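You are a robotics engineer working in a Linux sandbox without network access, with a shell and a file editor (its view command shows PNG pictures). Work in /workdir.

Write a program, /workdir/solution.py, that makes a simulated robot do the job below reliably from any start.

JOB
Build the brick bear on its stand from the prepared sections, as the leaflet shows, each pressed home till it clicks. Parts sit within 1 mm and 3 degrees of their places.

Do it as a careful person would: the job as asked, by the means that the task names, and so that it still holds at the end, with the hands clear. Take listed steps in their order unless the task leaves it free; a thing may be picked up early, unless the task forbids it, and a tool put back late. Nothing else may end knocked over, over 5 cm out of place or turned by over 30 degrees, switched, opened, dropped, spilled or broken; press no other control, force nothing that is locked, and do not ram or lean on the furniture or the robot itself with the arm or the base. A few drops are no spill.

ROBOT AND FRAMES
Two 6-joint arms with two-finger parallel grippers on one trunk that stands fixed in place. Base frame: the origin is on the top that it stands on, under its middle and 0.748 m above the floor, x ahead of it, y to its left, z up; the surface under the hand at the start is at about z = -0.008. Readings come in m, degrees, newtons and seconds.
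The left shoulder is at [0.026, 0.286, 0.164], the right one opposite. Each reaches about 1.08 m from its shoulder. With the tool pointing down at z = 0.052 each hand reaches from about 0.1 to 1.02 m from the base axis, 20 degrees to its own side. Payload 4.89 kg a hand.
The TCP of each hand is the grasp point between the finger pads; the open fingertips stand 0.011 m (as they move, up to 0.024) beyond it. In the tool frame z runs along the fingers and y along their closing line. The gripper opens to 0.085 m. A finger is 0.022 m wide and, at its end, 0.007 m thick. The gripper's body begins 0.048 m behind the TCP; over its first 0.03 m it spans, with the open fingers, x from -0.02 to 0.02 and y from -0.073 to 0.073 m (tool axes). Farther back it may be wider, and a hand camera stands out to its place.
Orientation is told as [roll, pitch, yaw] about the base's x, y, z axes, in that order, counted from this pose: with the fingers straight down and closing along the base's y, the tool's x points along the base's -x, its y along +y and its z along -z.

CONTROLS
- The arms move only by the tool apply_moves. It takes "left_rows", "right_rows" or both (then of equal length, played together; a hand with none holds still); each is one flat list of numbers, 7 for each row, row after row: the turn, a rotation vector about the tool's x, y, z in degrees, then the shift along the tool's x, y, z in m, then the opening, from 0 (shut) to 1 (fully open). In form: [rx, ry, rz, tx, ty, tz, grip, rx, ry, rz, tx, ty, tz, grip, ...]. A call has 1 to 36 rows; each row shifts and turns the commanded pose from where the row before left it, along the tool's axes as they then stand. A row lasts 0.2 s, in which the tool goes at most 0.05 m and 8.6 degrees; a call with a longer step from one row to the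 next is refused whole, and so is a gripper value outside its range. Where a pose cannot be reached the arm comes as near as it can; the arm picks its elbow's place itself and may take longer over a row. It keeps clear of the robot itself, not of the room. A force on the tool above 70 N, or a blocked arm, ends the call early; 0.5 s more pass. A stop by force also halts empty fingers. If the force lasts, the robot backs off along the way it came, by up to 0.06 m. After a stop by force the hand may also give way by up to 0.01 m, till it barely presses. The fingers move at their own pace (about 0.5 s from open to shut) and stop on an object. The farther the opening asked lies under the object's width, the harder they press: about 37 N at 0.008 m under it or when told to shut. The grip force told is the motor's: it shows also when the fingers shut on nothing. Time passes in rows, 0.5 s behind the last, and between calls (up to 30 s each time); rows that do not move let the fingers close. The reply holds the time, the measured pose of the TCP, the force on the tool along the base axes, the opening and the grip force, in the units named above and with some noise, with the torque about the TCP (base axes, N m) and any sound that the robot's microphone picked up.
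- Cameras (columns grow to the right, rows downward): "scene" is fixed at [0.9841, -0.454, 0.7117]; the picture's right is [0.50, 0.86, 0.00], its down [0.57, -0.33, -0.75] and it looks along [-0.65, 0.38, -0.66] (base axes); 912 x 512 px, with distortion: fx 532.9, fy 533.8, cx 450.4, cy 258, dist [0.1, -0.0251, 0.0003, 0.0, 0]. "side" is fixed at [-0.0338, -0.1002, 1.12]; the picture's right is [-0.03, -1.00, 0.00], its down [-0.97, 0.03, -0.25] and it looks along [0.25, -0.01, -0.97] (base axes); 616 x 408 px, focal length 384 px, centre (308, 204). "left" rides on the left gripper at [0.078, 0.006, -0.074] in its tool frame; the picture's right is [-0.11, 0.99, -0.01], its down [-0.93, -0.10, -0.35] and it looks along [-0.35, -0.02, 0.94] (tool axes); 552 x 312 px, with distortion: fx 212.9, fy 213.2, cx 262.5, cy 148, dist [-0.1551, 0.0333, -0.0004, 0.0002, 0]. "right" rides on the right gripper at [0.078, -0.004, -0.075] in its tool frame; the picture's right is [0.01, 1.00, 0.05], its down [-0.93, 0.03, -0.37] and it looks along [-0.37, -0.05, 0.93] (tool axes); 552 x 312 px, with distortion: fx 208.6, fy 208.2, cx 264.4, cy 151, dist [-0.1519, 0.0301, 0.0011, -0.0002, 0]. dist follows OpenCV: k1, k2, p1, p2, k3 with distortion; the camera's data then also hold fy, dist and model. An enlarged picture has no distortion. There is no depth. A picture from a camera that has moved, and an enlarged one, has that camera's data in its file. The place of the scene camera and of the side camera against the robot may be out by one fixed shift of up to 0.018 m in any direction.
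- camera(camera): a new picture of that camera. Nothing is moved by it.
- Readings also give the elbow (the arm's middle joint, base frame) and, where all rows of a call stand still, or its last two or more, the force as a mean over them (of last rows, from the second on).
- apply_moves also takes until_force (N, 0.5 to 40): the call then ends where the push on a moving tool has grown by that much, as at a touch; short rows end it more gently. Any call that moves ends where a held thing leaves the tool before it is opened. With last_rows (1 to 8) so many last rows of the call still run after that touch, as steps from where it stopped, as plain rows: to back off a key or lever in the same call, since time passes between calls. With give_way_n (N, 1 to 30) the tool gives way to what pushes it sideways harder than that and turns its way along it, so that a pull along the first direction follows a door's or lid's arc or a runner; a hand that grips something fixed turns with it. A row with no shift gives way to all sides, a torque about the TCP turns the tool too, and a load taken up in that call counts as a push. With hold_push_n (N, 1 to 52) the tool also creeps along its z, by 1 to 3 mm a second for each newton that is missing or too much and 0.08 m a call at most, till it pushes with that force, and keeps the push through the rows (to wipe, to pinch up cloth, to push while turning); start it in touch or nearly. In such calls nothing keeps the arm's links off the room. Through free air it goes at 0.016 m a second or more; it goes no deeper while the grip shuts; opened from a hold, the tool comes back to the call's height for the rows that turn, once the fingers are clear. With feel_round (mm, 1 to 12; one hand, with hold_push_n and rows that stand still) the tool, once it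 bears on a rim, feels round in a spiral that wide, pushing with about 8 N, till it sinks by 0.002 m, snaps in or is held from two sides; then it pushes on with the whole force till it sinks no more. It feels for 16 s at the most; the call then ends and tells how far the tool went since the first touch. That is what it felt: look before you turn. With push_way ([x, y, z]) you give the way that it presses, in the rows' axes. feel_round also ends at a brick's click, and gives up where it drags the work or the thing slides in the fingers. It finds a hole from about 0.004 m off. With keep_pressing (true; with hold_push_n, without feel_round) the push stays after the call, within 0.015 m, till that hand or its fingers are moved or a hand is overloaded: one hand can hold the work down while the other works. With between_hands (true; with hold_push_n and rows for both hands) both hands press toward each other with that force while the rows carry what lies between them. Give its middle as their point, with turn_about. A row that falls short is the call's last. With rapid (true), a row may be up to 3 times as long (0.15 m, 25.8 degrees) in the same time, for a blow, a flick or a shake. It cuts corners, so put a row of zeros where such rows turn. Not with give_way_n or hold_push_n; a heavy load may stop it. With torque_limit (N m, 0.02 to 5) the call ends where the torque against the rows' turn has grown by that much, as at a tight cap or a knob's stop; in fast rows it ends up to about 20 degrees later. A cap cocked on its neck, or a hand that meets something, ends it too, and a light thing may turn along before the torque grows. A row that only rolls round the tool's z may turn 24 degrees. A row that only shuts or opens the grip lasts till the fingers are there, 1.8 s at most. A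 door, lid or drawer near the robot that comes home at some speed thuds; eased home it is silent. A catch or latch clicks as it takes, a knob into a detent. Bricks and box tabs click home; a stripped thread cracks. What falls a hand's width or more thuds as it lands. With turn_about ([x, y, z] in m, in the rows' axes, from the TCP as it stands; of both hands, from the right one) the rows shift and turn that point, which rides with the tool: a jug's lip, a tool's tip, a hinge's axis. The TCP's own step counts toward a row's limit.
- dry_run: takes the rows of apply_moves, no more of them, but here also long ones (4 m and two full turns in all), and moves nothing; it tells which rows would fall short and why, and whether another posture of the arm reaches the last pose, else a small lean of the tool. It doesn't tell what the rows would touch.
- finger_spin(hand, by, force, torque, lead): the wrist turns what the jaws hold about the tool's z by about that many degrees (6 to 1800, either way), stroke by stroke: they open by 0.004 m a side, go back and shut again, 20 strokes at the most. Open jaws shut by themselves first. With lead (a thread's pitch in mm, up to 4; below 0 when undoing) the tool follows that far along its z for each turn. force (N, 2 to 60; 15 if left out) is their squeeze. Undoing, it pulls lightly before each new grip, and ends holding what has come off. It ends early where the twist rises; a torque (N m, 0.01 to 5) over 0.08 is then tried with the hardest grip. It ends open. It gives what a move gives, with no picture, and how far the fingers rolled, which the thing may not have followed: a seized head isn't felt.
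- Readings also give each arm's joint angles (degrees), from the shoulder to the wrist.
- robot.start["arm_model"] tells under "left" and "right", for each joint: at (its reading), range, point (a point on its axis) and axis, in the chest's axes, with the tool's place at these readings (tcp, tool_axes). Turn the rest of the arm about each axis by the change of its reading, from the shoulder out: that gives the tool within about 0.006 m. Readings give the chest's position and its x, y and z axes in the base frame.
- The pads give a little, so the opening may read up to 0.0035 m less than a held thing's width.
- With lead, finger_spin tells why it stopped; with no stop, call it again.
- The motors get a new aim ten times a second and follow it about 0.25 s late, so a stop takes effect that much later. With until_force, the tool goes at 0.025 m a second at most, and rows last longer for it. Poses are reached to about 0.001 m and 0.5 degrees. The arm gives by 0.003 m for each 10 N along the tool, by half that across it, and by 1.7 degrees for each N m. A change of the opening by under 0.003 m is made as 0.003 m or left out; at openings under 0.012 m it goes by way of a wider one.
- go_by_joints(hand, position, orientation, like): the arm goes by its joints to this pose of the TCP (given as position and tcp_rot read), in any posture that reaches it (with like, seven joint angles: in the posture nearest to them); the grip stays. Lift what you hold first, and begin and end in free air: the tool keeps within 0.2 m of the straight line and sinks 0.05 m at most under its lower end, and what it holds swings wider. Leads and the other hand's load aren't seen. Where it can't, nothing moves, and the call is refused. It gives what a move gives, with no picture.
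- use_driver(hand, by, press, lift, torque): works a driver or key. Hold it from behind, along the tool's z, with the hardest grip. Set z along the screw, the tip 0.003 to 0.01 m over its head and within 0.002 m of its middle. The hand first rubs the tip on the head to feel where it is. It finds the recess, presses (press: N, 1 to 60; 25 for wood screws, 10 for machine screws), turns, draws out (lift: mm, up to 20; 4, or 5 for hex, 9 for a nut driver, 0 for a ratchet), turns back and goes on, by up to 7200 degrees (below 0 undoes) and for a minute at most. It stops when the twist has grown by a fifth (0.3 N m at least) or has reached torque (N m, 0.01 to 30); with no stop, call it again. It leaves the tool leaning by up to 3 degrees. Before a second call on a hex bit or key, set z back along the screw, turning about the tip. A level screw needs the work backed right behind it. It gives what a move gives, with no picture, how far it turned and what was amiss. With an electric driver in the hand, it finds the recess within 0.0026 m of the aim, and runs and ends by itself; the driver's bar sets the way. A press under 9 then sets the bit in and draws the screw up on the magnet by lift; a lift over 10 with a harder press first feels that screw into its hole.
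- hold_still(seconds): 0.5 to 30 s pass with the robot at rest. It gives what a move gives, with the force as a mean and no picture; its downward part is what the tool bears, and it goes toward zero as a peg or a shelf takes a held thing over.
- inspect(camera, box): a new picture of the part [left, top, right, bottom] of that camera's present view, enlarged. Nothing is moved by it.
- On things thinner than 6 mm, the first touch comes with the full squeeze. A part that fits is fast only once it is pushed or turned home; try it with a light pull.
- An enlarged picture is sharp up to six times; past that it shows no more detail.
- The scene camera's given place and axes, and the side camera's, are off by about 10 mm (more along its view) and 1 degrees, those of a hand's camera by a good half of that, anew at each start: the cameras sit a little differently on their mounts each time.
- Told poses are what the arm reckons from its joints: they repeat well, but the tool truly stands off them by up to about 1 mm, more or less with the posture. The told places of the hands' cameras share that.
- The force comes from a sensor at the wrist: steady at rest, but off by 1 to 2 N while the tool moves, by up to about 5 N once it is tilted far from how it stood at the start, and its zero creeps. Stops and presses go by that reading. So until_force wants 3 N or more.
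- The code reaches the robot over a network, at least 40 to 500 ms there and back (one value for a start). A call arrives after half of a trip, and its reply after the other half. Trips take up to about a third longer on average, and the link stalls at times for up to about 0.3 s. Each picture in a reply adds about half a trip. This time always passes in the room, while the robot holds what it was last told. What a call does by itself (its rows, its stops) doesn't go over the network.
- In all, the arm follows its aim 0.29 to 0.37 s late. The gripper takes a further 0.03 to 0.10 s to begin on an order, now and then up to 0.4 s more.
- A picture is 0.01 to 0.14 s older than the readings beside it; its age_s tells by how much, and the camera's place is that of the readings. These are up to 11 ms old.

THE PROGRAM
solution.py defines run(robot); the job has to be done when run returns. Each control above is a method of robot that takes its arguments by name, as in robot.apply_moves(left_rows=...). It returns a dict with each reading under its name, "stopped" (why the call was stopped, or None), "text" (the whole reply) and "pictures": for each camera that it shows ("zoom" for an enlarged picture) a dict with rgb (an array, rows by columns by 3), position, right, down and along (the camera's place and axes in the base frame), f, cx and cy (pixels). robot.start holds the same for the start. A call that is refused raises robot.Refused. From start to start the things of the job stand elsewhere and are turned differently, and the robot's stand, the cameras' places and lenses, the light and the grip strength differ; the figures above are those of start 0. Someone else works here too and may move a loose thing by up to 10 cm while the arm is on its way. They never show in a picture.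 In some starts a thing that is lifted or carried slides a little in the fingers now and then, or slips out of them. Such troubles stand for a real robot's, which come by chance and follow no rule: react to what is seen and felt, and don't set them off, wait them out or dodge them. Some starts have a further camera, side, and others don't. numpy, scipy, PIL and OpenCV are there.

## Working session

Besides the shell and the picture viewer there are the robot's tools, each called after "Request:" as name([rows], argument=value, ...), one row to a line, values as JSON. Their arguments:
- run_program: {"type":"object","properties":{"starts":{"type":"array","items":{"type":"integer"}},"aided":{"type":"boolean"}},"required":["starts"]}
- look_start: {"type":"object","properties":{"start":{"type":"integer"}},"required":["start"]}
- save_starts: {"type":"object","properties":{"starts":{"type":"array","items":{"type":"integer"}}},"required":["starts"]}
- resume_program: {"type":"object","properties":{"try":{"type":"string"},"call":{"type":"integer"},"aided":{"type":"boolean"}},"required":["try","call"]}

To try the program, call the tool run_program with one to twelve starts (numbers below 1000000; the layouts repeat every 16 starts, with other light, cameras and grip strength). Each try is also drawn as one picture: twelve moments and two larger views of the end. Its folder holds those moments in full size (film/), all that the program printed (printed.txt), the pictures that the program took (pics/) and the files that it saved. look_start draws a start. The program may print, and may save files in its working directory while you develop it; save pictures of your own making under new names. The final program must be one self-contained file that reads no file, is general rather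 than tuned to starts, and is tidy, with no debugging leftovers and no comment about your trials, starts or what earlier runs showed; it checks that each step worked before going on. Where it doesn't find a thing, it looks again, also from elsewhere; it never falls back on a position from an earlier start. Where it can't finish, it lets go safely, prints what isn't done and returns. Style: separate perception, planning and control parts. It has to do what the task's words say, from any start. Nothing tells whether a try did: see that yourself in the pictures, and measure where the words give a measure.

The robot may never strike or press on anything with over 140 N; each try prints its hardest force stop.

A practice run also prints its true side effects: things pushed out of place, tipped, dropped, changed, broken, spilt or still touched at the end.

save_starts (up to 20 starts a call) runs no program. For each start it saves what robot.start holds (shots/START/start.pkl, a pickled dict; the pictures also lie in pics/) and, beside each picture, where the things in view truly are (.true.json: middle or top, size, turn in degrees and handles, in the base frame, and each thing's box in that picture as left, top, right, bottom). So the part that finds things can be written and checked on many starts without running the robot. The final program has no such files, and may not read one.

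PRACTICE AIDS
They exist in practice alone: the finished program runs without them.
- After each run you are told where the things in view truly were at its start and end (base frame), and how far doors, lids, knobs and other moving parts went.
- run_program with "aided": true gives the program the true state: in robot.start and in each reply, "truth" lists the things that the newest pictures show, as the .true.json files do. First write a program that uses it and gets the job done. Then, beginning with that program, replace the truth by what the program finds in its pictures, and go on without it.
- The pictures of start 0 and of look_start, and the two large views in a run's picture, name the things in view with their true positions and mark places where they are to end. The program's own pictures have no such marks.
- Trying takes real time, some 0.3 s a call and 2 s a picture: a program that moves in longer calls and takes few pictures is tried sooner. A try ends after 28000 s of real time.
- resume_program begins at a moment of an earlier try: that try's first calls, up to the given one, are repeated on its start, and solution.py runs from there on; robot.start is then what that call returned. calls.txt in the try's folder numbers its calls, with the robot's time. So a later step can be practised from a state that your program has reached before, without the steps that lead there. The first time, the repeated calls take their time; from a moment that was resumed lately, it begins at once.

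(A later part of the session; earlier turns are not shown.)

```bash
cd /workdir && cat src/f_plan.py
```

```text
# ======================================================================================
# Planning: what stands where, grasps and routes
# ======================================================================================

HOVER = 0.06
STEEPEST_TILT = 38.0

# Grasps from above: the turn of the closing line from the shape's y, the middle, the fingertips' height, the width.
SEAT_GRASPS = {BOOT: (0, 0, -8, 3, 48), LEG: (0, 0, 0, 3.5, 32), HIP: (0, 0, 0, 3, 48), CHEST: (0, 0, 0, 3, 48),
               SCARF: (90, 0, 0, 3.2, 48), ARM: (0, -2.5, 0, 3.2, 16), HEAD: (0, 0, 0, 28.8, 48),
               EAR: (0, -3, 0, 3.5, 16), HAT: (0, 0, 0, 3, 32)}
CROSS_GRASPS = {BOOT: (90, 0, -2, 5, 32), SCARF: (0, 4, -4, 2.5, 56), ARM: (90, 0, 0, 3, 32),
                HEAD: (90, 0, 0, 20, 64), EAR: (90, 0, 0, 4, 24)}
# Where shut fingers press on the sections that overhang their studs; the others are pressed on their middle.
OVERHANGS = {ARM: (-13 * MM, 0, 2 * COURSE), EAR: (-5 * MM, 0, 3 * COURSE)}


@dataclass(eq=False)
class Thing:
    """A shape at a pose."""
    shape: object
    pose: np.ndarray

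    @property
    def upright(self):
        return tilt_of(self.pose) < 20

    @property
    def corners(self):
        return transform(self.pose, self.shape.corners)

    @property
    def middle(self):
        return transform(self.pose, self.shape.middle)

    def like_poses(self):
        return [turned(self.pose, angle) for angle in range(0, 360, 360 // self.shape.symmetry)]


def settled(thing, level):
    """A thing as it lies once it has tipped onto the face that is nearest to the table."""
    axis = np.argmax(np.abs(thing.pose[2, :3]))
    tip = Rotation.align_vectors([0, 0, np.sign(thing.pose[2, axis])], thing.pose[:3, axis])[0].as_matrix()
    lying = Thing(thing.shape, frame(thing.middle, tip) @ frame(-thing.middle) @ thing.pose)
    return Thing(thing.shape, raised(lying.pose, level - lying.corners[:, 2].min()))


class Leaflet:
    """The sheet that leans back from its foot line, with its prop, as a flight of boxes."""

    def __init__(self, width):
        half, heights = width / 2 + 0.02, np.linspace(0, 0.66 * width, 13)
        self.boxes = np.array([[(0.3 * low - 0.008, -half, 0), (0.5 * width, half, high + 0.01)]
                               for low, high in zip(heights, heights[1:])])


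class Scene:
    """What is known of the table and of the things on it."""

    def __init__(self):
        self.level, self.parts, self.bear, self.leaflet, self.rough = 0.0, [], None, None, []

    def things(self):
        return [thing for thing in (*self.parts, self.bear, self.leaflet) if thing]

    def solids(self, margin=0.0, without=()):
        return [(grown(thing.shape.boxes, margin), thing.pose) for thing in self.things() if thing not in without]

    def loose(self, shape):
        return [part for part in self.parts if part.shape is shape]

    def relevel(self, level):
        for thing in self.things():
            thing.pose = raised(thing.pose, level - self.level)
        self.level = level

    def before_step(self, index):
        """The scene as it will be when the steps before the given one are done."""
        later = Scene()
        later.level, later.leaflet, later.bear = self.level, self.leaflet, Thing(bear_after(index), self.bear.pose)
        later.parts = [part for part in self.parts if any(step.shape is part.shape for step in STEPS[index:])]
        return later

    def standing(self, view, pose):
        """An upright pose, moved along the line of sight until it stands on the table."""
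        eye = view.pose[:3, 3]
        sight = pose[:3, 3] - eye
        return frame(eye + sight * (self.level - eye[2]) / sight[2], turn("z", yaw_of(pose)))

    def sighted(self, shape, pose, view):
        if view.mount.gauged or tilt_of(pose) > 20:
            return Thing(shape, pose)
        thing = Thing(shape, self.standing(view, pose))
        self.rough.append((thing, view, inverse(view.pose) @ pose))
        return thing

    def note(self, body):
        thing = self.sighted(body.shape, body.pose, body.views[0])
        if isinstance(body.shape, Assembly):
            self.bear = thing
        else:
            self.parts = [part for part in self.parts if np.linalg.norm(part.middle - thing.middle)
                          > (0.04 if part.shape is thing.shape else 0.015)] + [thing]

    def note_leaflet(self, view, ends):
        x, y, _ = ends[1] - ends[0]
        pose = frame(ends.mean(axis=0), turn("z", np.degrees(np.arctan2(-x, y))))
        self.leaflet = self.sighted(Leaflet(np.hypot(x, y)), pose, view)

    def regauge(self):
        """Corrects what was seen before the table's level and the camera's mount were known."""
        for thing, view, seen in self.rough:
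            thing.pose = self.standing(view, view.pose @ seen)
        self.rough = [(thing, view, seen) for thing, view, seen in self.rough if not view.mount.gauged]

    def touches(self, balls, margin, without=()):
        for boxes, pose in self.solids(without=without):
            points, reach = transform(inverse(pose), balls[:, :3]), balls[:, 3] + margin
            near = box_distance(points, boxes.min(axis=(0, 1)), boxes.max(axis=(0, 1))) <= reach
            if (box_distance(points[near, None], boxes[:, 0], boxes[:, 1]) <= reach[near, None]).any():
                return True
        return (balls[:, 2] - balls[:, 3]).min() < self.level + 0.5 * MM

    def free_spots(self):
        """Spots of the table between the two arms, the roomiest first."""
        spots = np.array(list(itertools.product(np.arange(0.2, 0.5, 0.02), np.arange(-0.26, 0.27, 0.02), [self.level])))
        room = np.full(len(spots), 1.0)
        for thing in self.things():
            boxes = thing.shape.boxes
            distance = box_distance(transform(inverse(thing.pose), spots), boxes.min(axis=(0, 1)), boxes.max(axis=(0, 1)))
            room = np.minimum(room, distance / (0.07 if thing in self.parts else 0.11))
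        order = np.argsort(np.linalg.norm(spots[:, :2] - spots[:, :2].mean(axis=0), axis=1) - room)
        return spots[order[room[order] > 0.5]]


@dataclass(eq=False)
class Grasp:
    """The tool's pose in the axes of the shape that it takes, and the width between the pads."""
    tool: np.ndarray
    width: float


def grasps_from_above(angle, x, y, tips, width):
    position = np.array([x, y, tips]) * MM + (0, 0, tip_reach(width * MM))
    return [Grasp(tool_down(position, angle + flip), width * MM) for flip in (0, 180)]


def righting_grasps(part):
    """Slanted grasps on a part that lies on another face, from which the hand can tip it toward upright."""
    grasps, lowest = [], part.corners[:, 2].min()
    for axis, side, lean in itertools.product(range(2), (-1, 1), (-1, 1)):
        closing, width = side * part.pose[:3, axis], (part.shape.high - part.shape.low)[axis]
        if abs(closing[2]) < 0.3 and width < FULL_OPENING - 4 * MM:
            tool = turned(tool_down(part.middle, np.degrees(np.arctan2(closing[0], -closing[1]))),
                          lean * STEEPEST_TILT, "y") @ frame((0, 0, 8 * MM - tip_reach(width)))
            tool = raised(tool, max(lowest + 3 * MM - transform(tool, hand_points(width))[:, 2].min(), 0))
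            if tool[:3, 2] @ part.pose[:3, 2] < 0 or tilt_of(part.pose) > 150:
                grasps.append(Grasp(inverse(part.pose) @ tool, width))
    return grasps


def moving_grasps(part):
    if not part.upright:
        return righting_grasps(part)
    return [grasp for table in (SEAT_GRASPS, CROSS_GRASPS) if part.shape in table
            for grasp in grasps_from_above(*table[part.shape])]


class Planner:
    """Finds ways for one hand that keep clear of the scene; the robot's dry run has the last word on reach."""

    def __init__(self, hand, scene):
        self.hand, self.linkage, self.scene = hand, hand.linkage, scene

    def clear(self, poses, margin, opening=None, without=()):
        hand = self.hand
        points = hand_points(round(max(hand.opening, hand.width) if opening is None else opening, 3))
        if hand.load:
            points = np.vstack([points, transform(hand.load.pose, hand.load.shape.points[::3])])
        links = [self.linkage.balls(pose) for pose in poses]
        if any(balls is None for balls in links):
            return False
        balls = np.vstack(links + [transform(pose, points) @ np.eye(3, 4) for pose in poses])
        return not self.scene.touches(balls, margin, without)

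    def route(self, goal, then=()):
        """Poses up, across and down to a goal from which the further poses are in reach too, or None."""
        start, way = self.hand.aim, self.linkage.way
        if any(self.linkage.joints(pose) is None for pose in (goal, *then)) or not self.clear([goal], 2 * MM):
            return None
        lowest, refusals = max(start[2, 3], goal[2, 3]), 0
        for height, swing in itertools.product(lowest + np.array([0, 0.04, 0.1, 0.17, 0.25, -0.07, -0.15]), (0, 1)):
            up, over = at_height(start, height), at_height(goal, height)
            if (self.clear(way(up, over, 0.02, swing=swing), 8 * MM)
                    and self.clear(way(start, up, 0.02) + way(over, goal, 0.02), 2 * MM)):
                poses = way(start, up) + way(up, over, swing=swing) + way(over, goal)
                if self.hand.reaches(poses, list(then)):
                    return poses
                refusals += 1
                if refusals == 2:
                    break
        return None

    def viewpoint(self, point, height, rolls):
        """A route to a pose from which the camera sees a point, at the first of the rolls that will do."""
        for back, extra, roll in itertools.product((0, -0.06, 0.04), (0, 0.04, 0.1), rolls):
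            pose = self.linkage.pose(np.append(point[:2], height + extra), wrap(roll)) @ frame((back, 0, 0))
            if route := self.route(pose):
                return route
        return None

    def opening_for(self, part, tool, width):
        """How far the fingers can be open on their way down to a grasp, or None if they have no room."""
        way = [raised(tool, height) for height in np.linspace(0, HOVER, 5)]
        openings = [min(width + slack, FULL_OPENING) for slack in (14 * MM, 7 * MM)]
        return next((opening for opening in openings if self.clear(way, 1.5 * MM, opening, [part])), None)

    def pick(self, parts, grasps):
        """A part, a grasp on it that the hand can get to and the tool's pose there, or None."""
        options = [(part, grasp, pose @ grasp.tool) for part in parts for grasp in grasps
                   for pose in (part.like_poses() if part.upright else [part.pose])]
        options.sort(key=lambda option: self.linkage.strain(option[2]))
        for part, grasp, tool in options:
            if self.opening_for(part, tool, grasp.width) and self.route(raised(tool, HOVER), [tool]):
                return part, grasp, tool
        return None

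    def seat_poses(self, step, held):
        """The tool's poses to look at a section's seat, above the bear's top, and with the section home."""
        bear = self.scene.bear
        home = bear.pose @ step.place @ inverse(held)
        above = raised(home, bear.shape.high[2] - step.place[2, 3] + 0.02)
        return above @ frame((-0.05, 0, 0)), above, home

    def seat_grasps(self, step):
        """The grasps with which this hand could seat a section."""
        grasps = []
        for grasp in grasps_from_above(*SEAT_GRASPS[step.shape]):
            look, above, home = self.seat_poses(step, inverse(grasp.tool))
            if (self.clear([above, home], 3 * MM, grasp.width + 8 * MM, [self.scene.bear, *self.scene.loose(step.shape)])
                    and abs(self.linkage.roll(home)) < ROLL_LIMIT - 8 and self.route(look, [raised(above, 0.02), home])):
                grasps.append(grasp)
        return grasps

    def put_down(self, avoid):
        """The tool's pose that stands its load on a free spot, as upright as can be, or None."""
        load = self.hand.load
        lean = np.clip(np.degrees(np.arctan2(load.pose[0, 2], -load.pose[2, 2])), -STEEPEST_TILT, STEEPEST_TILT)
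        spots = [spot for spot in self.scene.free_spots()
                 if all(np.linalg.norm((spot - other)[:2]) > 0.06 for other in avoid)]
        facings = sorted((90, -90), key=lambda facing: abs(wrap(facing - yaw_of(self.hand.aim)))) + [180, 0]
        for spot, facing in itertools.product(spots[:30], facings):
            tool = turned(tool_down(spot, facing), lean, "y")
            part = Thing(load.shape, tool @ load.pose)
            tool = shifted(tool, spot - (*part.middle[:2], part.corners[:, 2].min()))
            way = [raised(tool, height) for height in np.linspace(4 * MM, HOVER, 5)]
            if self.clear(way, 6 * MM, min(self.hand.width + 14 * MM, FULL_OPENING)) and self.route(way[-1], way[:1]):
                return tool
        return None
```

```bash
cd /workdir && cat src/g_hand.py src/h_look.py
```

```text
# ======================================================================================
# Control: one hand
# ======================================================================================

MAX_ROWS = 36
STIFFNESS = 2.8 / MM


class Setback(Exception):
    """A step did not go as planned; it may be tried again."""


def zoom_box(lens, camera, points, margin):
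    """The part of a camera's picture that holds the points with a margin round them."""
    seen = transform(inverse(camera), points)
    pixels, border = lens.project(seen), margin * lens.focal[0] / max(seen[:, 2].mean(), 0.05)
    low, high = pixels.min(axis=0) - border, pixels.max(axis=0) + border
    half = lens.size / 2 * np.clip(((high - low) / lens.size).max(), 1 / 6, 0.98)
    middle = np.clip((low + high) / 2, half + 0.01, lens.size - half - 0.01)
    return [float(value) for value in (*(middle - half), *(middle + half))]


class FixedCamera:
    def __init__(self, robot, name):
        self.robot, self.name, self.mount = robot, name, Mount()
        self.first = View(robot.start["pictures"][name], self.mount)

    def look(self, points=None, margin=8 * MM):
        if points is None:
            return View(self.robot.camera(camera=self.name)["pictures"][self.name], self.mount)
        box = zoom_box(self.first.lens, self.first.pose, points, margin)
        return View(self.robot.inspect(camera=self.name, box=box)["pictures"]["zoom"], self.mount)


class Hand:
    """An arm with its gripper and camera. The load's pose is kept in the tool's axes."""

    def __init__(self, robot, side, scene):
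        self.robot, self.side, self.reading = robot, side, robot.start
        self.linkage, self.mount = Linkage(robot.start, side), Mount()
        self.plan = Planner(self, scene)
        self.aim, self.opening, self.load = self.pose, FULL_OPENING, None
        self.clicks, self.parked, self.level = 0, False, None
        picture = robot.start["pictures"][side]
        self.lens, self.bracket = Lens(picture), inverse(self.pose) @ told_pose(picture)

    @property
    def pose(self):
        rotation = turn("xyz", self.reading[self.side + "_tcp_rot"]) @ np.diag([-1.0, 1.0, -1.0])
        return frame(self.reading[self.side + "_position"], rotation)

    @property
    def width(self):
        return self.reading[self.side + "_gripper_width"]

    @property
    def force(self):
        return np.array(self.reading.get(self.side + "_mean force", self.reading[self.side + "_ft_force"]))

    def rows(self, poses):
        rows = []
        for before, after in zip([self.aim] + poses, poses):
            change = inverse(before) @ after
            rows += [*to_rotvec(change[:3, :3]), *change[:3, 3], np.clip(self.opening / FULL_OPENING, 0, 1)]
        return {self.side + "_rows": [float(value) for value in rows]}

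    def reaches(self, route, then):
        stride = len(route) // (MAX_ROWS - len(then)) + 1
        try:
            reply = self.robot.dry_run(**self.rows(route[::-stride][::-1] + then))
        except self.robot.Refused:
            return False
        return "every row is in reach" in reply["text"]

    def send(self, poses, **options):
        """Plays one call, counts the joints that are heard to close or open, and tells why it stopped early."""
        self.reading = self.robot.apply_moves(**self.rows(poses), **options)
        heard = self.reading.get("heard") or ""
        self.clicks += heard.count("click") - heard.count("pop")
        self.aim, self.parked = self.pose if self.reading["stopped"] else poses[-1], False
        return self.reading["stopped"]

    def follow(self, poses, rest=3):
        """Goes through free air, comes to rest, and draws the aim toward where the tool truly is."""
        poses = poses + poses[-1:] * rest
        for first in range(0, len(poses), MAX_ROWS):
            if stopped := self.send(poses[first:first + MAX_ROWS]):
                raise Setback(f"the {self.side} arm was stopped: {stopped}")
        distance, angle = gap(self.aim, self.pose)
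        share = 1.0 if distance > 1.3 * MM or angle > 0.7 else 0.25
        miss = inverse(self.aim) @ self.pose
        self.aim = self.aim @ frame(share * miss[:3, 3], from_rotvec(share * to_rotvec(miss[:3, :3])))
        if distance > 0.015 or angle > 5:
            raise Setback(f"the {self.side} arm fell short")

    def move(self, pose, pace=0.04, rest=2):
        self.follow(self.linkage.way(self.aim, pose, pace), rest)

    def feel_to(self, pose, pace, force):
        """Goes toward a pose and tells whether something was touched on the way."""
        poses = self.linkage.way(self.aim, pose, pace) + [pose]
        return any(self.send(poses[first:first + MAX_ROWS], until_force=force)
                   for first in range(0, len(poses), MAX_ROWS))

    def set_opening(self, opening):
        self.opening = min(opening, FULL_OPENING)
        self.send([self.aim] * 3)

    def release(self):
        self.set_opening(self.width + 8 * MM)
        self.load = None

    def look(self, points=None, margin=8 * MM):
        """The camera's whole view, or an enlarged one that holds the points."""
        if points is None:
            picture = self.robot.camera(camera=self.side)["pictures"][self.side]
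        else:
            box = zoom_box(self.lens, self.pose @ self.bracket @ self.mount.error, points, margin)
            picture = self.robot.inspect(camera=self.side, box=box)["pictures"]["zoom"]
        tool = told_pose(picture) @ inverse(self.bracket)
        screens = [(grown(finger_boxes(self.width), 0.5 * MM if self.mount.gauged else 6 * MM), tool)]
        if self.load:
            screens.append((grown(self.load.shape.boxes, 1.5 * MM), tool @ self.load.pose))
        return View(picture, self.mount, screens, tool)

    def check_load(self):
        """Looks how the load sits in the fingers now."""
        load, self.load = self.load, None
        view = self.look(transform(self.pose, load.corners), 6 * MM)
        self.load = Thing(load.shape, fit_in_hand(view, load.shape, load.pose))


class Touch:
    """Works a hand down toward a target pose in small steps, by the force at its wrist."""

    def __init__(self, hand, target, clicks):
        self.hand, self.target, self.clicks, self.zero = hand, target, clicks, np.zeros(3)

    @property
    def offset(self):
        return self.hand.pose[:3, 3] - self.target[:3, 3]

    @property
    def force(self):
        return self.hand.force - self.zero

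    @property
    def clicked(self):
        return self.hand.clicks > self.clicks

    def go(self, aim):
        if stopped := self.hand.send([aim] * 4):
            raise Setback(f"the {self.hand.side} arm was stopped: {stopped}")

    def hover(self, pose):
        """Goes to a pose just above the work, takes out the arm's miss and zeroes the force."""
        hand = self.hand
        hand.move(pose, 0.01)
        miss = to_rotvec(pose[:3, :3] @ hand.pose[:3, :3].T)
        self.go(frame(hand.aim[:3, 3] + pose[:3, 3] - hand.pose[:3, 3], from_rotvec(miss / 2) @ hand.aim[:3, :3]))
        self.go(hand.aim)
        self.zero = hand.force

    def push(self, depth):
        """One step down, giving way to what pushes sideways."""
        self.go(shifted(self.hand.aim, np.append(0.7 * self.force[:2] / STIFFNESS, -depth)))

    def bear(self):
        while self.force[2] < 2.0:
            if self.offset[2] < -5 * MM or self.hand.pose[2, 3] - self.hand.aim[2, 3] > 8 * MM:
                raise Setback("nothing was felt under the hand")
            self.push(2 * MM if 5 * MM < self.offset[2] < 16 * MM else MM)

    def press(self, enough):
        """Presses until the force is enough for how far the tool has sunk, and eases off again."""
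        start, top = self.hand.aim, self.offset[2]
        for _ in range(14):
            if self.force[2] > enough(top - self.offset[2]):
                break
            self.push(2 * MM)
        self.go(raised(start, self.offset[2] - top))

    def find_studs(self, strength, free_axes):
        """Slides the load to and fro under a light push until the studs hold it and it sinks onto them."""
        self.bear()
        level, centres = self.offset[2], []
        heading = np.degrees(np.arctan2(-self.offset[1], -self.offset[0]))
        promising = True
        for slide in range(24):
            if promising and level < 4.5 * MM:
                if slide:
                    self.push(0)
                    strength = min(strength + 1.5, 30)
                self.press(lambda sunk: 0 if self.clicked or sunk > 1.4 * MM
                           else strength if slide or sunk > 0.25 * MM else 7.5)
                if self.clicked or level - self.offset[2] > 0.9 * MM:
                    return True
            aim = self.hand.aim
            centres.append(aim[:3, 3] - self.offset + self.force / STIFFNESS)
            spot = np.mean(centres, axis=0) + (1.2 + 0.03 * slide) * MM * turn("z", heading + 137 * slide)[:, 0]
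            self.go(frame((*spot[:2], aim[2, 3]), aim[:3, :3]))
            held = np.linalg.norm(free_axes @ self.force) > 0.6 * self.force[2] + 0.5
            self.bear()
            if self.offset[2] < level - 3 * MM:
                level, held = self.offset[2], True
            promising = held or self.clicked or self.offset[2] < level - 0.35 * MM
        return False


# ======================================================================================
# Control: moving about and looking
# ======================================================================================

# Where the left hand looks over the table from, as x, y and the side its camera is on; the right mirrors them.
STATIONS = [(0.42, 0.15, 180), (0.22, -0.1, 0)]
MORE_STATIONS = [(0.42, -0.12, 180), (0.3, -0.05, 90), (0.33, 0.1, -90), (0.42, 0.2, 30), (0.48, 0.4, 180)]
SURVEY_HEIGHT = 0.34


class Crew:
    """The two hands, of which one works at a time, and what they have seen."""

    def __init__(self, robot):
        self.scene, self.done = Scene(), 0
        self.hands = [Hand(robot, side, self.scene) for side in ("left", "right")]
        self.fixed = [FixedCamera(robot, name) for name in ("side", "scene") if name in robot.start["pictures"]]

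    def go(self, hand, pose):
        route = hand.plan.route(pose)
        if not route:
            raise Setback(f"the {hand.side} arm has no free way")
        hand.follow(route)

    def rise(self, hand):
        """Goes straight up until the hand has room to open wide."""
        height = next((height for height in np.arange(0, 0.2, 0.02)
                       if hand.plan.clear([raised(hand.aim, height - 0.01)], 10 * MM, FULL_OPENING)
                       and hand.plan.clear([raised(hand.aim, height - 0.01)], 10 * MM)), HOVER)
        hand.move(raised(hand.aim, height), 0.015, rest=0)
        if not hand.load:
            hand.opening = FULL_OPENING

    def park(self, hand):
        if not hand.parked:
            linkage = hand.linkage
            roll = np.clip(linkage.roll(hand.aim), -150, 150)
            self.go(hand, linkage.pose(linkage.around_base(0.45, 120 * linkage.outward, SURVEY_HEIGHT), roll))
            hand.parked = True

    def use(self, hand):
        for other in self.hands:
            if other is not hand:
                self.park(other)
        if hand and hand.level is not None:
            self.scene.relevel(hand.level)

    def busy_first(self):
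        return sorted(self.hands, key=lambda hand: hand.parked)

    def at_stations(self, stations):
        for hand in self.busy_first():
            self.use(hand)
            side = hand.linkage.outward
            for x, y, facing in stations:
                if route := hand.plan.route(tool_down((x, side * y, SURVEY_HEIGHT), side * facing)):
                    hand.follow(route)
                    yield hand

    def around(self, point):
        hand = self.busy_first()[0]
        roll = hand.linkage.roll(hand.aim)
        for change in (0, 120, 240):
            if route := hand.plan.viewpoint(point, 0.28, roll + change + np.array([0, 30, -30])):
                hand.follow(route)
                yield hand

    def everywhere(self):
        yield from self.at_stations(STATIONS)
        yield from self.at_stations(MORE_STATIONS)
        self.use(None)
        yield from self.fixed

    def scan(self, camera, doubted=(), fallen=None):
        """Has a closer look at everything in a camera's view that the scene does not explain."""
        scene, view, tried = self.scene, camera.look(), []
        if not scene.leaflet and view.pose[0, 2] > 0.2 and (ends := find_leaflet_foot(view, scene.level)) is not None:
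            scene.note_leaflet(view, ends)
        shapes = [bear_after(self.done), *dict.fromkeys(step.shape for step in STEPS[self.done:])]
        for _ in range(24):
            spots = [spot for spot in strange_spots(view, scene.level, scene.solids(8 * MM, doubted))
                     if all(np.linalg.norm(spot - other) > 0.02 for other in tried)]
            if not spots:
                break
            tried.append(spots[0])
            close = camera.look(spots[:1], 0.09)
            if body := identify(close, spots[0], shapes) or fallen and identify(close, spots[0], [fallen], True):
                scene.note(body)

    def search(self, cameras, found, **options):
        for camera in cameras:
            self.scan(camera, **options)
            if found():
                return True
        return False

    def survey(self):
        def complete():
            wanted = [step.shape for step in STEPS]
            return scene.bear and scene.leaflet and all(len(scene.loose(s)) >= wanted.count(s) for s in wanted)

        scene = self.scene
        for hand in self.hands:
            if not hand.parked:
                hand.move(at_height(hand.aim, max(hand.aim[2, 3], SURVEY_HEIGHT + 0.02)))
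        if not complete() and not self.search(self.everywhere(), complete) and not scene.bear:
            raise Setback("the stand was not found")

    def find_bear(self, cameras):
        old = self.scene.bear
        if not self.search(cameras, lambda: self.scene.bear is not old, doubted=[old]):
            raise Setback("the stand was not found again")

    def find_part(self, shape, near):
        cameras = itertools.chain(self.around(near), self.everywhere())
        if not self.search(cameras, lambda: self.scene.loose(shape), fallen=shape):
            raise Setback(f"no loose {shape.name} was found")

    def examine(self, hand, thing):
        """Looks closely at a thing that is meant to be in the hand's view, and fits it there."""
        view = hand.look(thing.corners, 18 * MM if hand.mount.gauged else 30 * MM)
        view.screens += self.scene.solids(without=[thing])
        spot = view.onto_level(view.project(thing.middle), thing.corners[:, 2].min())
        body = identify(view, spot, [thing.shape], not thing.upright)
        if not body:
            body = fit_edges([Body(thing.shape, thing.pose, ON_TABLE, [view])], 3 * MM)
            return body if body.support > 0.65 else None
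        return body

    def touch_table(self, hand):
        for spot in self.scene.free_spots()[:40:2]:
            over = hand.linkage.pose(spot + (0, 0, tip_reach(0) + 0.02), 0)
            if hand.linkage.stretch(spot) < 0.2 and hand.plan.clear([over], 0.025, 0) and hand.plan.route(over):
                hand.opening = 0
                self.go(hand, raised(over, 0.04))
                if not hand.feel_to(over, 5 * MM, 6) and hand.feel_to(raised(over, -0.04), 1.2 * MM, 4):
                    hand.level = hand.pose[2, 3] - tip_reach(0)
                hand.move(raised(over, 0.05), 0.02)
                hand.opening = FULL_OPENING
                if hand.level is not None:
                    return
        raise Setback(f"the {hand.side} hand did not find the table")

    def gauge(self, hand):
        """Finds the table's level by touch, and the camera's mount from several views of one thing."""
        scene = self.scene
        self.use(hand)
        if hand.level is None:
            self.touch_table(hand)
        scene.relevel(hand.level)
        scene.regauge()
        things = sorted([scene.bear, *scene.parts],
                        key=lambda thing: hand.linkage.stretch(thing.middle) - 6 * thing.shape.high[0])
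        for thing in things[:4]:
            sightings = []
            for roll, height in ((0, 0.25), (-120, 0.11), (0, 0.08), (120, 0.11)):
                if route := hand.plan.viewpoint(thing.middle, scene.level + height, roll + np.array([0, 30, -30])):
                    hand.follow(route)
                    if body := self.examine(hand, thing):
                        sightings.append(body)
            if len(sightings) > 2 and (body := gauge_mount(hand.mount, sightings, scene.level)):
                scene.regauge()
                scene.note(body)
                return
        raise Setback(f"the {hand.side} camera could not be gauged")
```

```bash
cd /workdir && cat src/i_build.py dev/trace.py dev/only_prep.py
```

```text
# ======================================================================================
# Control: building
# ======================================================================================

ATTEMPTS = 8


class Builder:
    def __init__(self, robot):
        self.robot, self.crew = robot, Crew(robot)
        self.scene = self.crew.scene

    def seating_hands(self):
        """The hands that have the stand well within their range, the one at work first."""
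        stretch = {hand: hand.linkage.stretch(self.scene.bear.middle) for hand in self.crew.busy_first()}
        return [hand for hand in stretch if stretch[hand] <= max(min(stretch.values()), 0.18)]

    def look_from_side(self, hand, part, tool):
        """Makes sure of the front of a section that looks much the same both ways round from above."""
        for angle in (90, -90, 60, -60, 120, -120):
            if route := hand.plan.route(raised(turned(tool, angle), HOVER + 0.02) @ frame((0.04, 0, 0))):
                hand.follow(route)
                return self.crew.examine(hand, part)
        return None

    def pick_up(self, hand, part, grasp, tool):
        crew, shape = self.crew, part.shape
        side = self.look_from_side(hand, part, tool) if shape in TWO_FACED and part.upright else None
        crew.go(hand, raised(tool, HOVER))
        body = crew.examine(hand, part)
        if not body:
            self.scene.parts.remove(part)
            count = len(self.scene.loose(shape))
            crew.search(crew.around(part.middle), lambda: len(self.scene.loose(shape)) > count, fallen=shape)
            raise Setback(f"the {shape.name} is not where it was")
        part.pose = facing_right_way(shape, body.pose, body.views + side.views) if side else body.pose
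        part.pose = min(part.like_poses(), key=lambda pose: gap(pose @ grasp.tool, tool)[1])
        distance, angle = gap(part.pose @ grasp.tool, tool)
        tool = part.pose @ grasp.tool
        opening = hand.plan.opening_for(part, tool, grasp.width)
        if distance > 0.015 or angle > 12 or not opening:
            raise Setback(f"the {shape.name} lies otherwise than was planned for")
        hand.opening = opening
        hand.move(raised(tool, HOVER - 0.015))
        if hand.feel_to(tool, 5 * MM, 8):
            crew.rise(hand)
            crew.search(crew.around(part.middle), lambda: True)
            raise Setback(f"the fingers met something on their way to the {shape.name}")
        hand.send([tool] * 2)
        miss = inverse(hand.pose) @ tool
        hand.set_opening(0)
        if abs(hand.width - grasp.width) > 3 * MM:
            hand.set_opening(opening)
            raise Setback(f"the fingers did not close well on the {shape.name}")
        self.scene.parts.remove(part)
        centred = frame(miss[:3, 3] * (1, 0, 1), turn("y", to_rotvec(miss[:3, :3])[1]))
        hand.load = Thing(shape, centred @ inverse(grasp.tool))
        hand.move(raised(tool, HOVER), 0.015, rest=0)

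    def put_down(self, hand):
        avoid = [hand.aim[:3, 3]]
        for _ in range(3):
            hand.check_load()
            tool = hand.plan.put_down(avoid)
            if tool is None:
                break
            self.crew.go(hand, raised(tool, HOVER))
            if not hand.feel_to(raised(tool, 12 * MM), 5 * MM, 6):
                hand.feel_to(raised(tool, -4 * MM), 1 * MM, 4)
                if hand.width < 3 * MM:
                    raise Setback(f"the {hand.load.shape.name} slipped out of the fingers")
                self.scene.parts.append(settled(Thing(hand.load.shape, hand.pose @ hand.load.pose), self.scene.level))
                hand.release()
                self.crew.rise(hand)
                return
            hand.move(raised(tool, HOVER), 0.015)
            avoid.append(tool[:3, 3])
        raise Setback(f"no free spot was found for the {hand.load.shape.name}")

    def ferry(self, parts):
        """Takes one of the parts with either hand and stands it on a roomy spot that both can reach."""
        pairs = sorted(itertools.product(self.crew.hands, parts),
                       key=lambda pair: pair[0].linkage.stretch(pair[1].middle) + 0.1 * pair[0].parked)
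        for hand, part in pairs:
            self.crew.use(hand)
            if choice := hand.plan.pick([part], moving_grasps(part)):
                self.pick_up(hand, *choice)
                self.put_down(hand)
                return True
        return False

    def will_be_awkward(self, part):
        """Whether no seating hand will get at a part once the bear has grown up to its step."""
        index = max(index for index, step in enumerate(STEPS) if step.shape is part.shape)
        plans = [Planner(hand, self.scene.before_step(index)) for hand in self.seating_hands()]
        return not any(plan.pick([part], plan.seat_grasps(STEPS[index])) for plan in plans)

    def fetch(self, step):
        """The hand that holds the step's section, ready to seat it."""
        crew, scene = self.crew, self.scene
        for _ in range(4):
            if not scene.loose(step.shape):
                crew.find_part(step.shape, crew.busy_first()[0].aim[:3, 3])
            parts = scene.loose(step.shape)
            for hand in self.seating_hands():
                crew.use(hand)
                if choice := hand.plan.pick([part for part in parts if part.upright], hand.plan.seat_grasps(step)):
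                    self.pick_up(hand, *choice)
                    return hand
            neighbours = [other for other in scene.parts if other not in parts
                          and any(np.linalg.norm(other.middle - part.middle) < 0.1 for part in parts)]
            if not self.ferry(parts) and not self.ferry(neighbours):
                break
        raise Setback(f"no hand can take the {step.shape.name} to its seat")

    def sight_seat(self, hand, step):
        """Carries the load to above the bear and measures both; gives the pose where the load belongs."""
        top = Assembly([(shape, place) for shape, place in self.scene.bear.shape.members
                        if place[2, 3] + shape.high[2] > step.place[2, 3] - 0.015])
        taken = hand.load.pose
        for needed in (0.62, 0.55, 0.48):
            bear = self.scene.bear
            self.crew.go(hand, hand.plan.seat_poses(step, hand.load.pose)[0])
            hand.check_load()
            distance, angle = gap(taken, hand.load.pose)
            if distance > 1.8 * MM or angle > 2.5:
                raise Setback(f"the {step.shape.name} slid in the fingers")
            view = hand.look(transform(bear.pose, top.corners))
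            spread = [2 * MM, 2 * MM, 0.5 * MM, 0.1, 0.1, 2]
            body = fit_edges([Body(top, bear.pose, spread, [view], pivot=step.place[:3, 3])], 4 * MM)
            if body.support > needed:
                bear.pose = frame((*body.pose[:2, 3], self.scene.level), turn("z", yaw_of(body.pose)))
                return body.pose @ step.place
            self.crew.find_bear(self.crew.around(bear.middle))
        raise Setback("the seat could not be made out")

    def insert(self, hand, step, goal, clicks):
        """Lowers the load onto its seat and tells whether it found the studs."""
        shape, to_tool = step.shape, inverse(hand.load.pose)
        above = raised(goal, self.scene.bear.shape.high[2] - step.place[2, 3] + 0.02)
        outward = frame((MM * (shape is ARM), 0, 0))
        entry = 3.5 * MM + EAR.high[2] * (shape is HAT)
        hand.move(above @ outward @ outward @ to_tool, 0.02)
        if hand.feel_to(raised(goal, entry + 4 * MM) @ outward @ outward @ to_tool, 4 * MM, 5):
            raise Setback(f"the {shape.name} met something above its seat")
        touch = Touch(hand, goal @ to_tool, clicks)
        touch.hover(raised(goal, entry) @ outward @ to_tool)
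        free_axes = goal[:3, 1:2].T if shape in (ARM, HAT) else goal[:3, :2].T
        if touch.find_studs(17 if shape in (HIP, CHEST, SCARF, HEAD) else 9, free_axes):
            return True
        hand.move(at_height(hand.aim, (above @ to_tool)[2, 3]), 5 * MM)
        return False

    def tamp(self, hand, step, clicks):
        """Presses a section home from above with shut fingers; tells whether it clicked and lies as low as it should."""
        shape, overhangs = step.shape, step.shape in OVERHANGS
        spot = transform(self.scene.bear.pose @ step.place, OVERHANGS.get(shape, (0, 0, shape.high[2])))
        tool = raised(tool_down(spot, yaw_of(hand.aim)), tip_reach(0))
        hand.move(at_height(hand.aim, max(tool[2, 3] + 7 * MM, hand.aim[2, 3])), 0.012, rest=0)
        hand.move(at_height(tool, hand.aim[2, 3]), rest=1)
        hand.set_opening(0)
        if hand.width > 3 * MM:
            hand.release()
            self.crew.rise(hand)
            return False
        touch = Touch(hand, tool, clicks)
        touch.hover(raised(tool, 4.5 * MM))
        touch.bear()
        firm, most = (15, 26) if overhangs else (24, 42)
        touch.press(lambda sunk: firm if touch.clicked else most)
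        low = -2 * MM < touch.offset[2] < 2.8 * MM
        self.crew.rise(hand)
        return touch.clicked and low

    def view_section(self, hand, step):
        """The fit of a section near its place on the bear and how far it is off that place, or None."""
        bear, roll = self.scene.bear, hand.linkage.roll(hand.aim)
        part = Thing(step.shape, bear.pose @ step.place)
        under = Assembly([(shape, place) for shape, place in bear.shape.members if place is not step.place
                          and -0.015 < place[2, 3] + shape.high[2] - step.place[2, 3] < 0.03])
        others = [(shape.boxes, bear.pose @ place) for shape, place in bear.shape.members if place is not step.place]
        for change in (0, 90, -90):
            rolls = roll + change + np.array([0, 180, 30, -30])
            if route := hand.plan.viewpoint(part.middle, bear.corners[:, 2].max() + 0.04, rolls):
                hand.follow(route)
                view = hand.look(part.corners, 20 * MM)
                fingers = view.screens
                view.screens = fingers + others + [(grown(step.shape.boxes, MM), part.pose)]
                seat = fit_edges([Body(under, bear.pose, [MM, MM, 0.3 * MM, 0.1, 0.1, 0.5], [view])], 2 * MM)
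                view.screens = fingers + others
                body = fit_edges([Body(step.shape, part.pose, [2 * MM] * 3 + [1, 1, 3], [view])], 3 * MM)
                if body.support > 0.55:
                    return body, gap(seat.pose @ step.place, body.pose)
        return None

    def press_home(self, hand, step, clicks):
        """Lets go of a section that sits on its studs, presses it home and makes sure that it is."""
        scene, done = self.scene, self.crew.done
        hand.release()
        scene.bear.shape = bear_after(done + 1)
        if self.tamp(hand, step, clicks):
            return
        seen = self.view_section(hand, step)
        if seen and seen[1][0] < 1.1 * MM and seen[1][1] < 2.5:
            return
        scene.bear.shape = bear_after(done)
        if seen:
            scene.parts.append(Thing(step.shape, seen[0].pose))
        raise Setback(f"the {step.name} did not go home")

    def build(self, step):
        self.scene.bear.shape = bear_after(self.crew.done)
        hand = self.fetch(step)
        clicks = hand.clicks
        if not any(self.insert(hand, step, self.sight_seat(hand, step), clicks) for _ in range(2)):
            raise Setback(f"the {step.name} did not find its studs")
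        self.press_home(hand, step, clicks)
        self.crew.done += 1

    def let_go(self):
        """Gets the hands clear of the work, and stands what they hold on the table."""
        for hand in self.crew.hands:
            if hand.parked:
                continue
            if hand.load and hand.width < 3 * MM:
                shape, hand.load = hand.load.shape, None
                count = len(self.scene.loose(shape))
                self.crew.rise(hand)
                self.crew.search(self.crew.around(hand.aim[:3, 3]), lambda: len(self.scene.loose(shape)) > count,
                                 fallen=shape)
            self.crew.rise(hand)
            if hand.load:
                self.put_down(hand)

    def persist(self, action, *arguments):
        """Does an action, and begins it anew with empty hands after a setback."""
        for attempt in range(ATTEMPTS):
            try:
                if attempt:
                    self.let_go()
                return action(*arguments)
            except (Setback, self.robot.Refused) as setback:
                print(f"Setback: {setback}.")
        raise Setback("there were too many setbacks in a row")

    def work(self):
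        crew = self.crew
        self.persist(crew.survey)
        for hand in crew.busy_first():
            self.persist(crew.gauge, hand)
        self.persist(crew.use, None)
        for part in [part for part in self.scene.parts if self.will_be_awkward(part)]:
            self.persist(lambda: part in self.scene.parts and self.ferry([part]))
        for step in STEPS:
            self.persist(self.build, step)
            print(f"The {step.name} is home.")

    def withdraw(self):
        self.let_go()
        self.crew.use(None)


def run(robot):
    builder = Builder(robot)
    for stage in (builder.work, lambda: builder.persist(builder.withdraw)):
        try:
            stage()
        except Setback as setback:
            print(f"Giving up: {setback}.")
    missing = [step.name for step in STEPS[builder.crew.done:]]
    print(f"Not done: {', '.join(missing)}." if missing else "The bear is built.")

# ---- development tracing (not part of the final program)
import builtins,pickle,time,traceback
np.set_printoptions(precision=2,suppress=True,linewidth=200)
_T=[0.0]; _B=[]; _REC=[]
def log(*a): builtins.print(' '.join(' '.join(str(x) for x in ('%.0f'%_T[0],)+a).split()),file=open('log.txt','a'))
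def print(*a):
    log('##',*a)
    if 'is home' not in a[0]: builtins.print(a[0][:110])
def pv(T): return np.concatenate([T[:3,3]*1000,to_rotvec(T[:3,:3])])
def pw(T): return np.round(T[:3,3]*1000,1).tolist(),round(float(yaw_of(T)),1),round(float(tilt_of(T)),1)
def hook(owner,name,after=None,before=None):
    f=owner[name] if isinstance(owner,dict) else getattr(owner,name)
    def g(*a,**k):
        if before: before(*a,**k)
        r=f(*a,**k)
        if after: after(r,*a,**k)
        return r
    owner.__setitem__(name,g) if isinstance(owner,dict) else setattr(owner,name,g)
G=globals()
def _send(r,h,poses,**k):
    _T[0]=h.reading['time']
    if r or h.reading.get('heard'): log('  !',h.side,r,h.reading.get('heard'),h.force)
hook(Hand,'send',_send)
def _view(r,v,picture,*a,**k): v.picture=picture
hook(View,'__init__',_view)
def _id(r,view,spot,shapes,any_face=False):
    log(' id',len(_REC),np.round(spot*1000).tolist(),len(shapes),any_face,r and (r.shape.name,pw(r.pose),'%.2f %.2f'%(r.support,r.likeness)))
    _REC.append(dict(kind='id',picture=view.picture,error=view.mount.error,gauged=view.mount.gauged,screens=view.screens,spot=spot,shapes=[s.name for s in shapes],any_face=any_face,result=r and (r.shape.name,r.pose,r.support,r.likeness),done=_B[0].crew.done))
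hook(G,'identify',_id)
def _ih(r,view,shape,held):
    log(' inhand',len(_REC),pv(inverse(held)@r))
    _REC.append(dict(kind='hand',picture=view.picture,error=view.mount.error,gauged=True,screens=view.screens,tool=view.tool,shape=shape.name,held=held,result=r))
hook(G,'fit_in_hand',_ih)
hook(G,'gauge_mount',lambda r,m,s,l: log('GAUGE',pv(m.error),'level %.4f'%l,np.array([b.support for b in s]),r and (r.shape.name,round(r.support,2),pw(r.pose))))
hook(G,'find_leaflet_foot',lambda r,*a: log('leaflet',r is not None and np.round(r,3).tolist()))
hook(Crew,'scan',before=lambda c,cam,**k: log('SCAN',getattr(cam,'side',None) and (cam.side,pw(cam.pose))))
hook(Crew,'park',before=lambda c,h: h.parked or log('park',h.side))
hook(Builder,'__init__',lambda r,b,robot: _B.append(b))
hook(Builder,'pick_up',before=lambda b,h,p,g,t: log('PICK',h.side,p.shape.name,pw(p.pose),'roll %.0f'%h.linkage.roll(t),'w',g.width))
hook(Builder,'put_down',lambda r,b,h: log('PUT',h.side,pw(b.scene.parts[-1].pose)))
hook(Builder,'will_be_awkward',lambda r,b,p: log('part',p.shape.name,pw(p.pose),'AWKWARD'*r))
hook(Builder,'tamp',lambda r,b,h,s,c: log('TAMPED',r,h.clicks-c),before=lambda *a: log('TAMP'))
hook(Builder,'view_section',lambda r,*a: log('SECTION',r and (r[0].support,r[1])))
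hook(Builder,'insert',lambda r,*a: log('INSERTED',r))
def _snap(b,step):
    log('STEP',step.name); sc=b.scene
    pickle.dump(dict(t=_T[0],done=b.crew.done,level=sc.level,parts=[(p.shape.name,p.pose) for p in sc.parts],bear=sc.bear.pose,leaflet=sc.leaflet and (sc.leaflet.shape.boxes,sc.leaflet.pose),
        hands=[{k:getattr(h,k) for k in('aim','opening','clicks','parked','level')}|dict(error=h.mount.error) for h in b.crew.hands],arm_model=b.robot.start['arm_model']),open('snap_%02d_%d.pkl'%(b.crew.done,_T[0]),'wb'))
hook(Builder,'build',before=_snap)
def _fe(r,bodies,reach,mount=None):
    if isinstance(r.shape,Assembly) and r.pivot.any(): log(' bear',pv(inverse(r.guess)@r.pose),'%.2f'%r.support)
hook(G,'fit_edges',_fe)
import sys
def _go(r,t,aim):
    R=_B[0].scene.bear.pose[:3,:3]
    log('   ',sys._getframe(2).f_code.co_name,t.offset@R*1000,to_rotvec(t.hand.pose[:3,:3]@t.target[:3,:3].T)@R,t.force@R)
hook(Touch,'go',_go)
class _Robot:
    def __init__(s,r): s.r=r
    def __getattr__(s,k): return getattr(s.r,k)
    def dry_run(s,**k):
        r=s.r.dry_run(**k)
        if 'every row is in reach' not in r['text']: log('  dry',list(k)[0],len(list(k.values())[0])//7,r['text'][:260])
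        return r
_run=run
def run(robot):
    try: _run(_Robot(robot))
    except SystemExit: pass
    except Exception: log(traceback.format_exc()); builtins.print(traceback.format_exc()[-600:])
    for d in _REC: d['picture']=dict(d['picture'],rgb=cv2.imencode('.png',np.asarray(d['picture']['rgb'],np.uint8))[1])
    pickle.dump(_REC,open('rec.pkl','wb')); log('cpu',time.process_time())
def _stop(b,step):
    sc=b.scene; b.crew.use(None)
    for i,st in enumerate(STEPS): log('seatable',st.name,[(h.side,len(Planner(h,sc.before_step(i)).seat_grasps(st))) for h in b.seating_hands()])
    for p in sc.parts: b.will_be_awkward(p)
    raise SystemExit
hook(Builder,'build',before=_stop)
```

```bash
cd /workdir && cat src/*.py dev/trace.py dev/only_prep.py > solution.py && python3 -c "import solution" && echo ok
```

```text
ok
```

Request:
run_program(starts=[0,7])

```text
start 0: the program ran to its end; ended at 237 s after 374 calls; force stops 0; side effects: none; picture: runs/024_start0/film.png
truly, at the start (base frame, m): weighted stand middle [0.253, -0.107, 0.001], turned -91.0 degrees; brick bear boot middle [0.292, -0.001, 0.005], turned 31.0 degrees; brick bear boot middle [0.141, 0.273, 0.005], turned -129.0 degrees; brick bear leg middle [0.099, -0.002, 0.002], turned -150.0 degrees; brick bear leg middle [0.256, -0.298, 0.002], turned -48.0 degrees; brick bear hip piece middle [0.52, -0.386, 0.002], turned 130.0 degrees; brick bear chest piece middle [0.425, 0.262, 0.005], turned -111.0 degrees; brick bear scarf middle [0.186, -0.328, -0.001], turned -162.0 degrees; brick bear arm middle [0.156, -0.191, 0.011], turned -95.0 degrees; brick bear arm middle [0.412, -0.174, 0.011], turned -149.0 degrees; brick bear head middle [0.406, 0.061, 0.015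], turned -105.0 degrees; brick bear ear middle [0.244, 0.053, 0.001], turned 119.0 degrees; brick bear ear middle [0.285, -0.238, 0.001], turned -129.0 degrees; brick bear hat middle [0.072, -0.263, 0.005], turned -34.0 degrees; leaflet middle [0.574, -0.025, 0.118], turned -92.0 degrees
truly, at the end (base frame, m): weighted stand middle [0.253, -0.107, 0.001], turned -91.0 degrees; brick bear boot middle [0.292, -0.001, 0.005], turned 31.0 degrees; brick bear boot middle [0.141, 0.273, 0.005], turned -129.0 degrees; brick bear leg middle [0.099, -0.002, 0.002], turned -150.0 degrees; brick bear leg middle [0.256, -0.298, 0.002], turned -48.0 degrees; brick bear hip piece middle [0.52, -0.386, 0.002], turned 130.0 degrees; brick bear chest piece middle [0.425, 0.262, 0.005], turned -111.0 degrees; brick bear scarf middle [0.186, -0.328, -0.001], turned -162.0 degrees; brick bear arm middle [0.156, -0.191, 0.011], turned -95.0 degrees; brick bear arm middle [0.412, -0.174, 0.011], turned -149.0 degrees; brick bear head middle [0.406, 0.061, 0.015], turned -105.0 degrees; brick bear ear middle [0.244, 0.053, 0.001], turned 119.0 degrees; brick bear ear middle [0.285, -0.238, 0.001], turned -129.0 degrees; brick bear hat middle [0.072, -0.263, 0.005], turned -34.0 degrees

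start 7: the program ran to its end; ended at 206 s after 370 calls; force stops 0; side effects: none; picture: runs/024_start7/film.png
truly, at the start (base frame, m): weighted stand middle [0.318, 0.004, 0.005], turned -103.0 degrees; brick bear boot middle [0.217, 0.172, 0.009], turned 62.0 degrees; brick bear boot middle [0.393, 0.238, 0.009], turned 8.0 degrees; brick bear leg middle [0.338, 0.352, 0.006], turned -145.0 degrees; brick bear leg middle [0.438, -0.152, 0.006], turned -23.0 degrees; brick bear hip piece middle [0.309, -0.29, 0.006], turned -47.0 degrees; brick bear chest piece middle [0.503, 0.141, 0.009], turned -67.0 degrees; brick bear scarf middle [0.251, -0.138, 0.003], turned 43.0 degrees; brick bear arm middle [0.256, 0.449, 0.015], turned -103.0 degrees; brick bear arm middle [0.281, 0.169, 0.015], turned 144.0 degrees; brick bear head middle [0.44, -0.036, 0.019], turned 125.0 degrees; brick bear ear middle [0.429, 0.082, 0.005], turned -3.0 degrees; brick bear ear middle [0.514, -0.276, 0.005], turned 21.0 degrees; brick bear hat middle [0.347, -0.178, 0.009], turned -81.0 degrees; leaflet middle [0.656, -0.01, 0.125], turned -93.0 degrees
truly, at the end (base frame, m): weighted stand middle [0.318, 0.004, 0.005], turned -103.0 degrees; brick bear boot middle [0.217, 0.172, 0.009], turned 62.0 degrees; brick bear boot middle [0.393, 0.238, 0.009], turned 8.0 degrees; brick bear leg middle [0.338, 0.352, 0.006], turned -145.0 degrees; brick bear leg middle [0.438, -0.152, 0.006], turned -23.0 degrees; brick bear hip piece middle [0.309, -0.29, 0.006], turned -47.0 degrees; brick bear chest piece middle [0.503, 0.141, 0.009], turned -67.0 degrees; brick bear scarf middle [0.251, -0.138, 0.003], turned 43.0 degrees; brick bear arm middle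 [0.256, 0.449, 0.015], turned -103.0 degrees; brick bear arm middle [0.281, 0.169, 0.015], turned 144.0 degrees; brick bear head middle [0.44, -0.036, 0.019], turned 125.0 degrees; brick bear ear middle [0.428, 0.145, 0.005], turned -6.0 degrees; brick bear ear middle [0.514, -0.276, 0.005], turned 21.0 degrees; brick bear hat middle [0.347, -0.178, 0.009], turned -81.0 degrees
Setback: the fingers did not close well on the ear.
Setback: the ear is not where it was.
```

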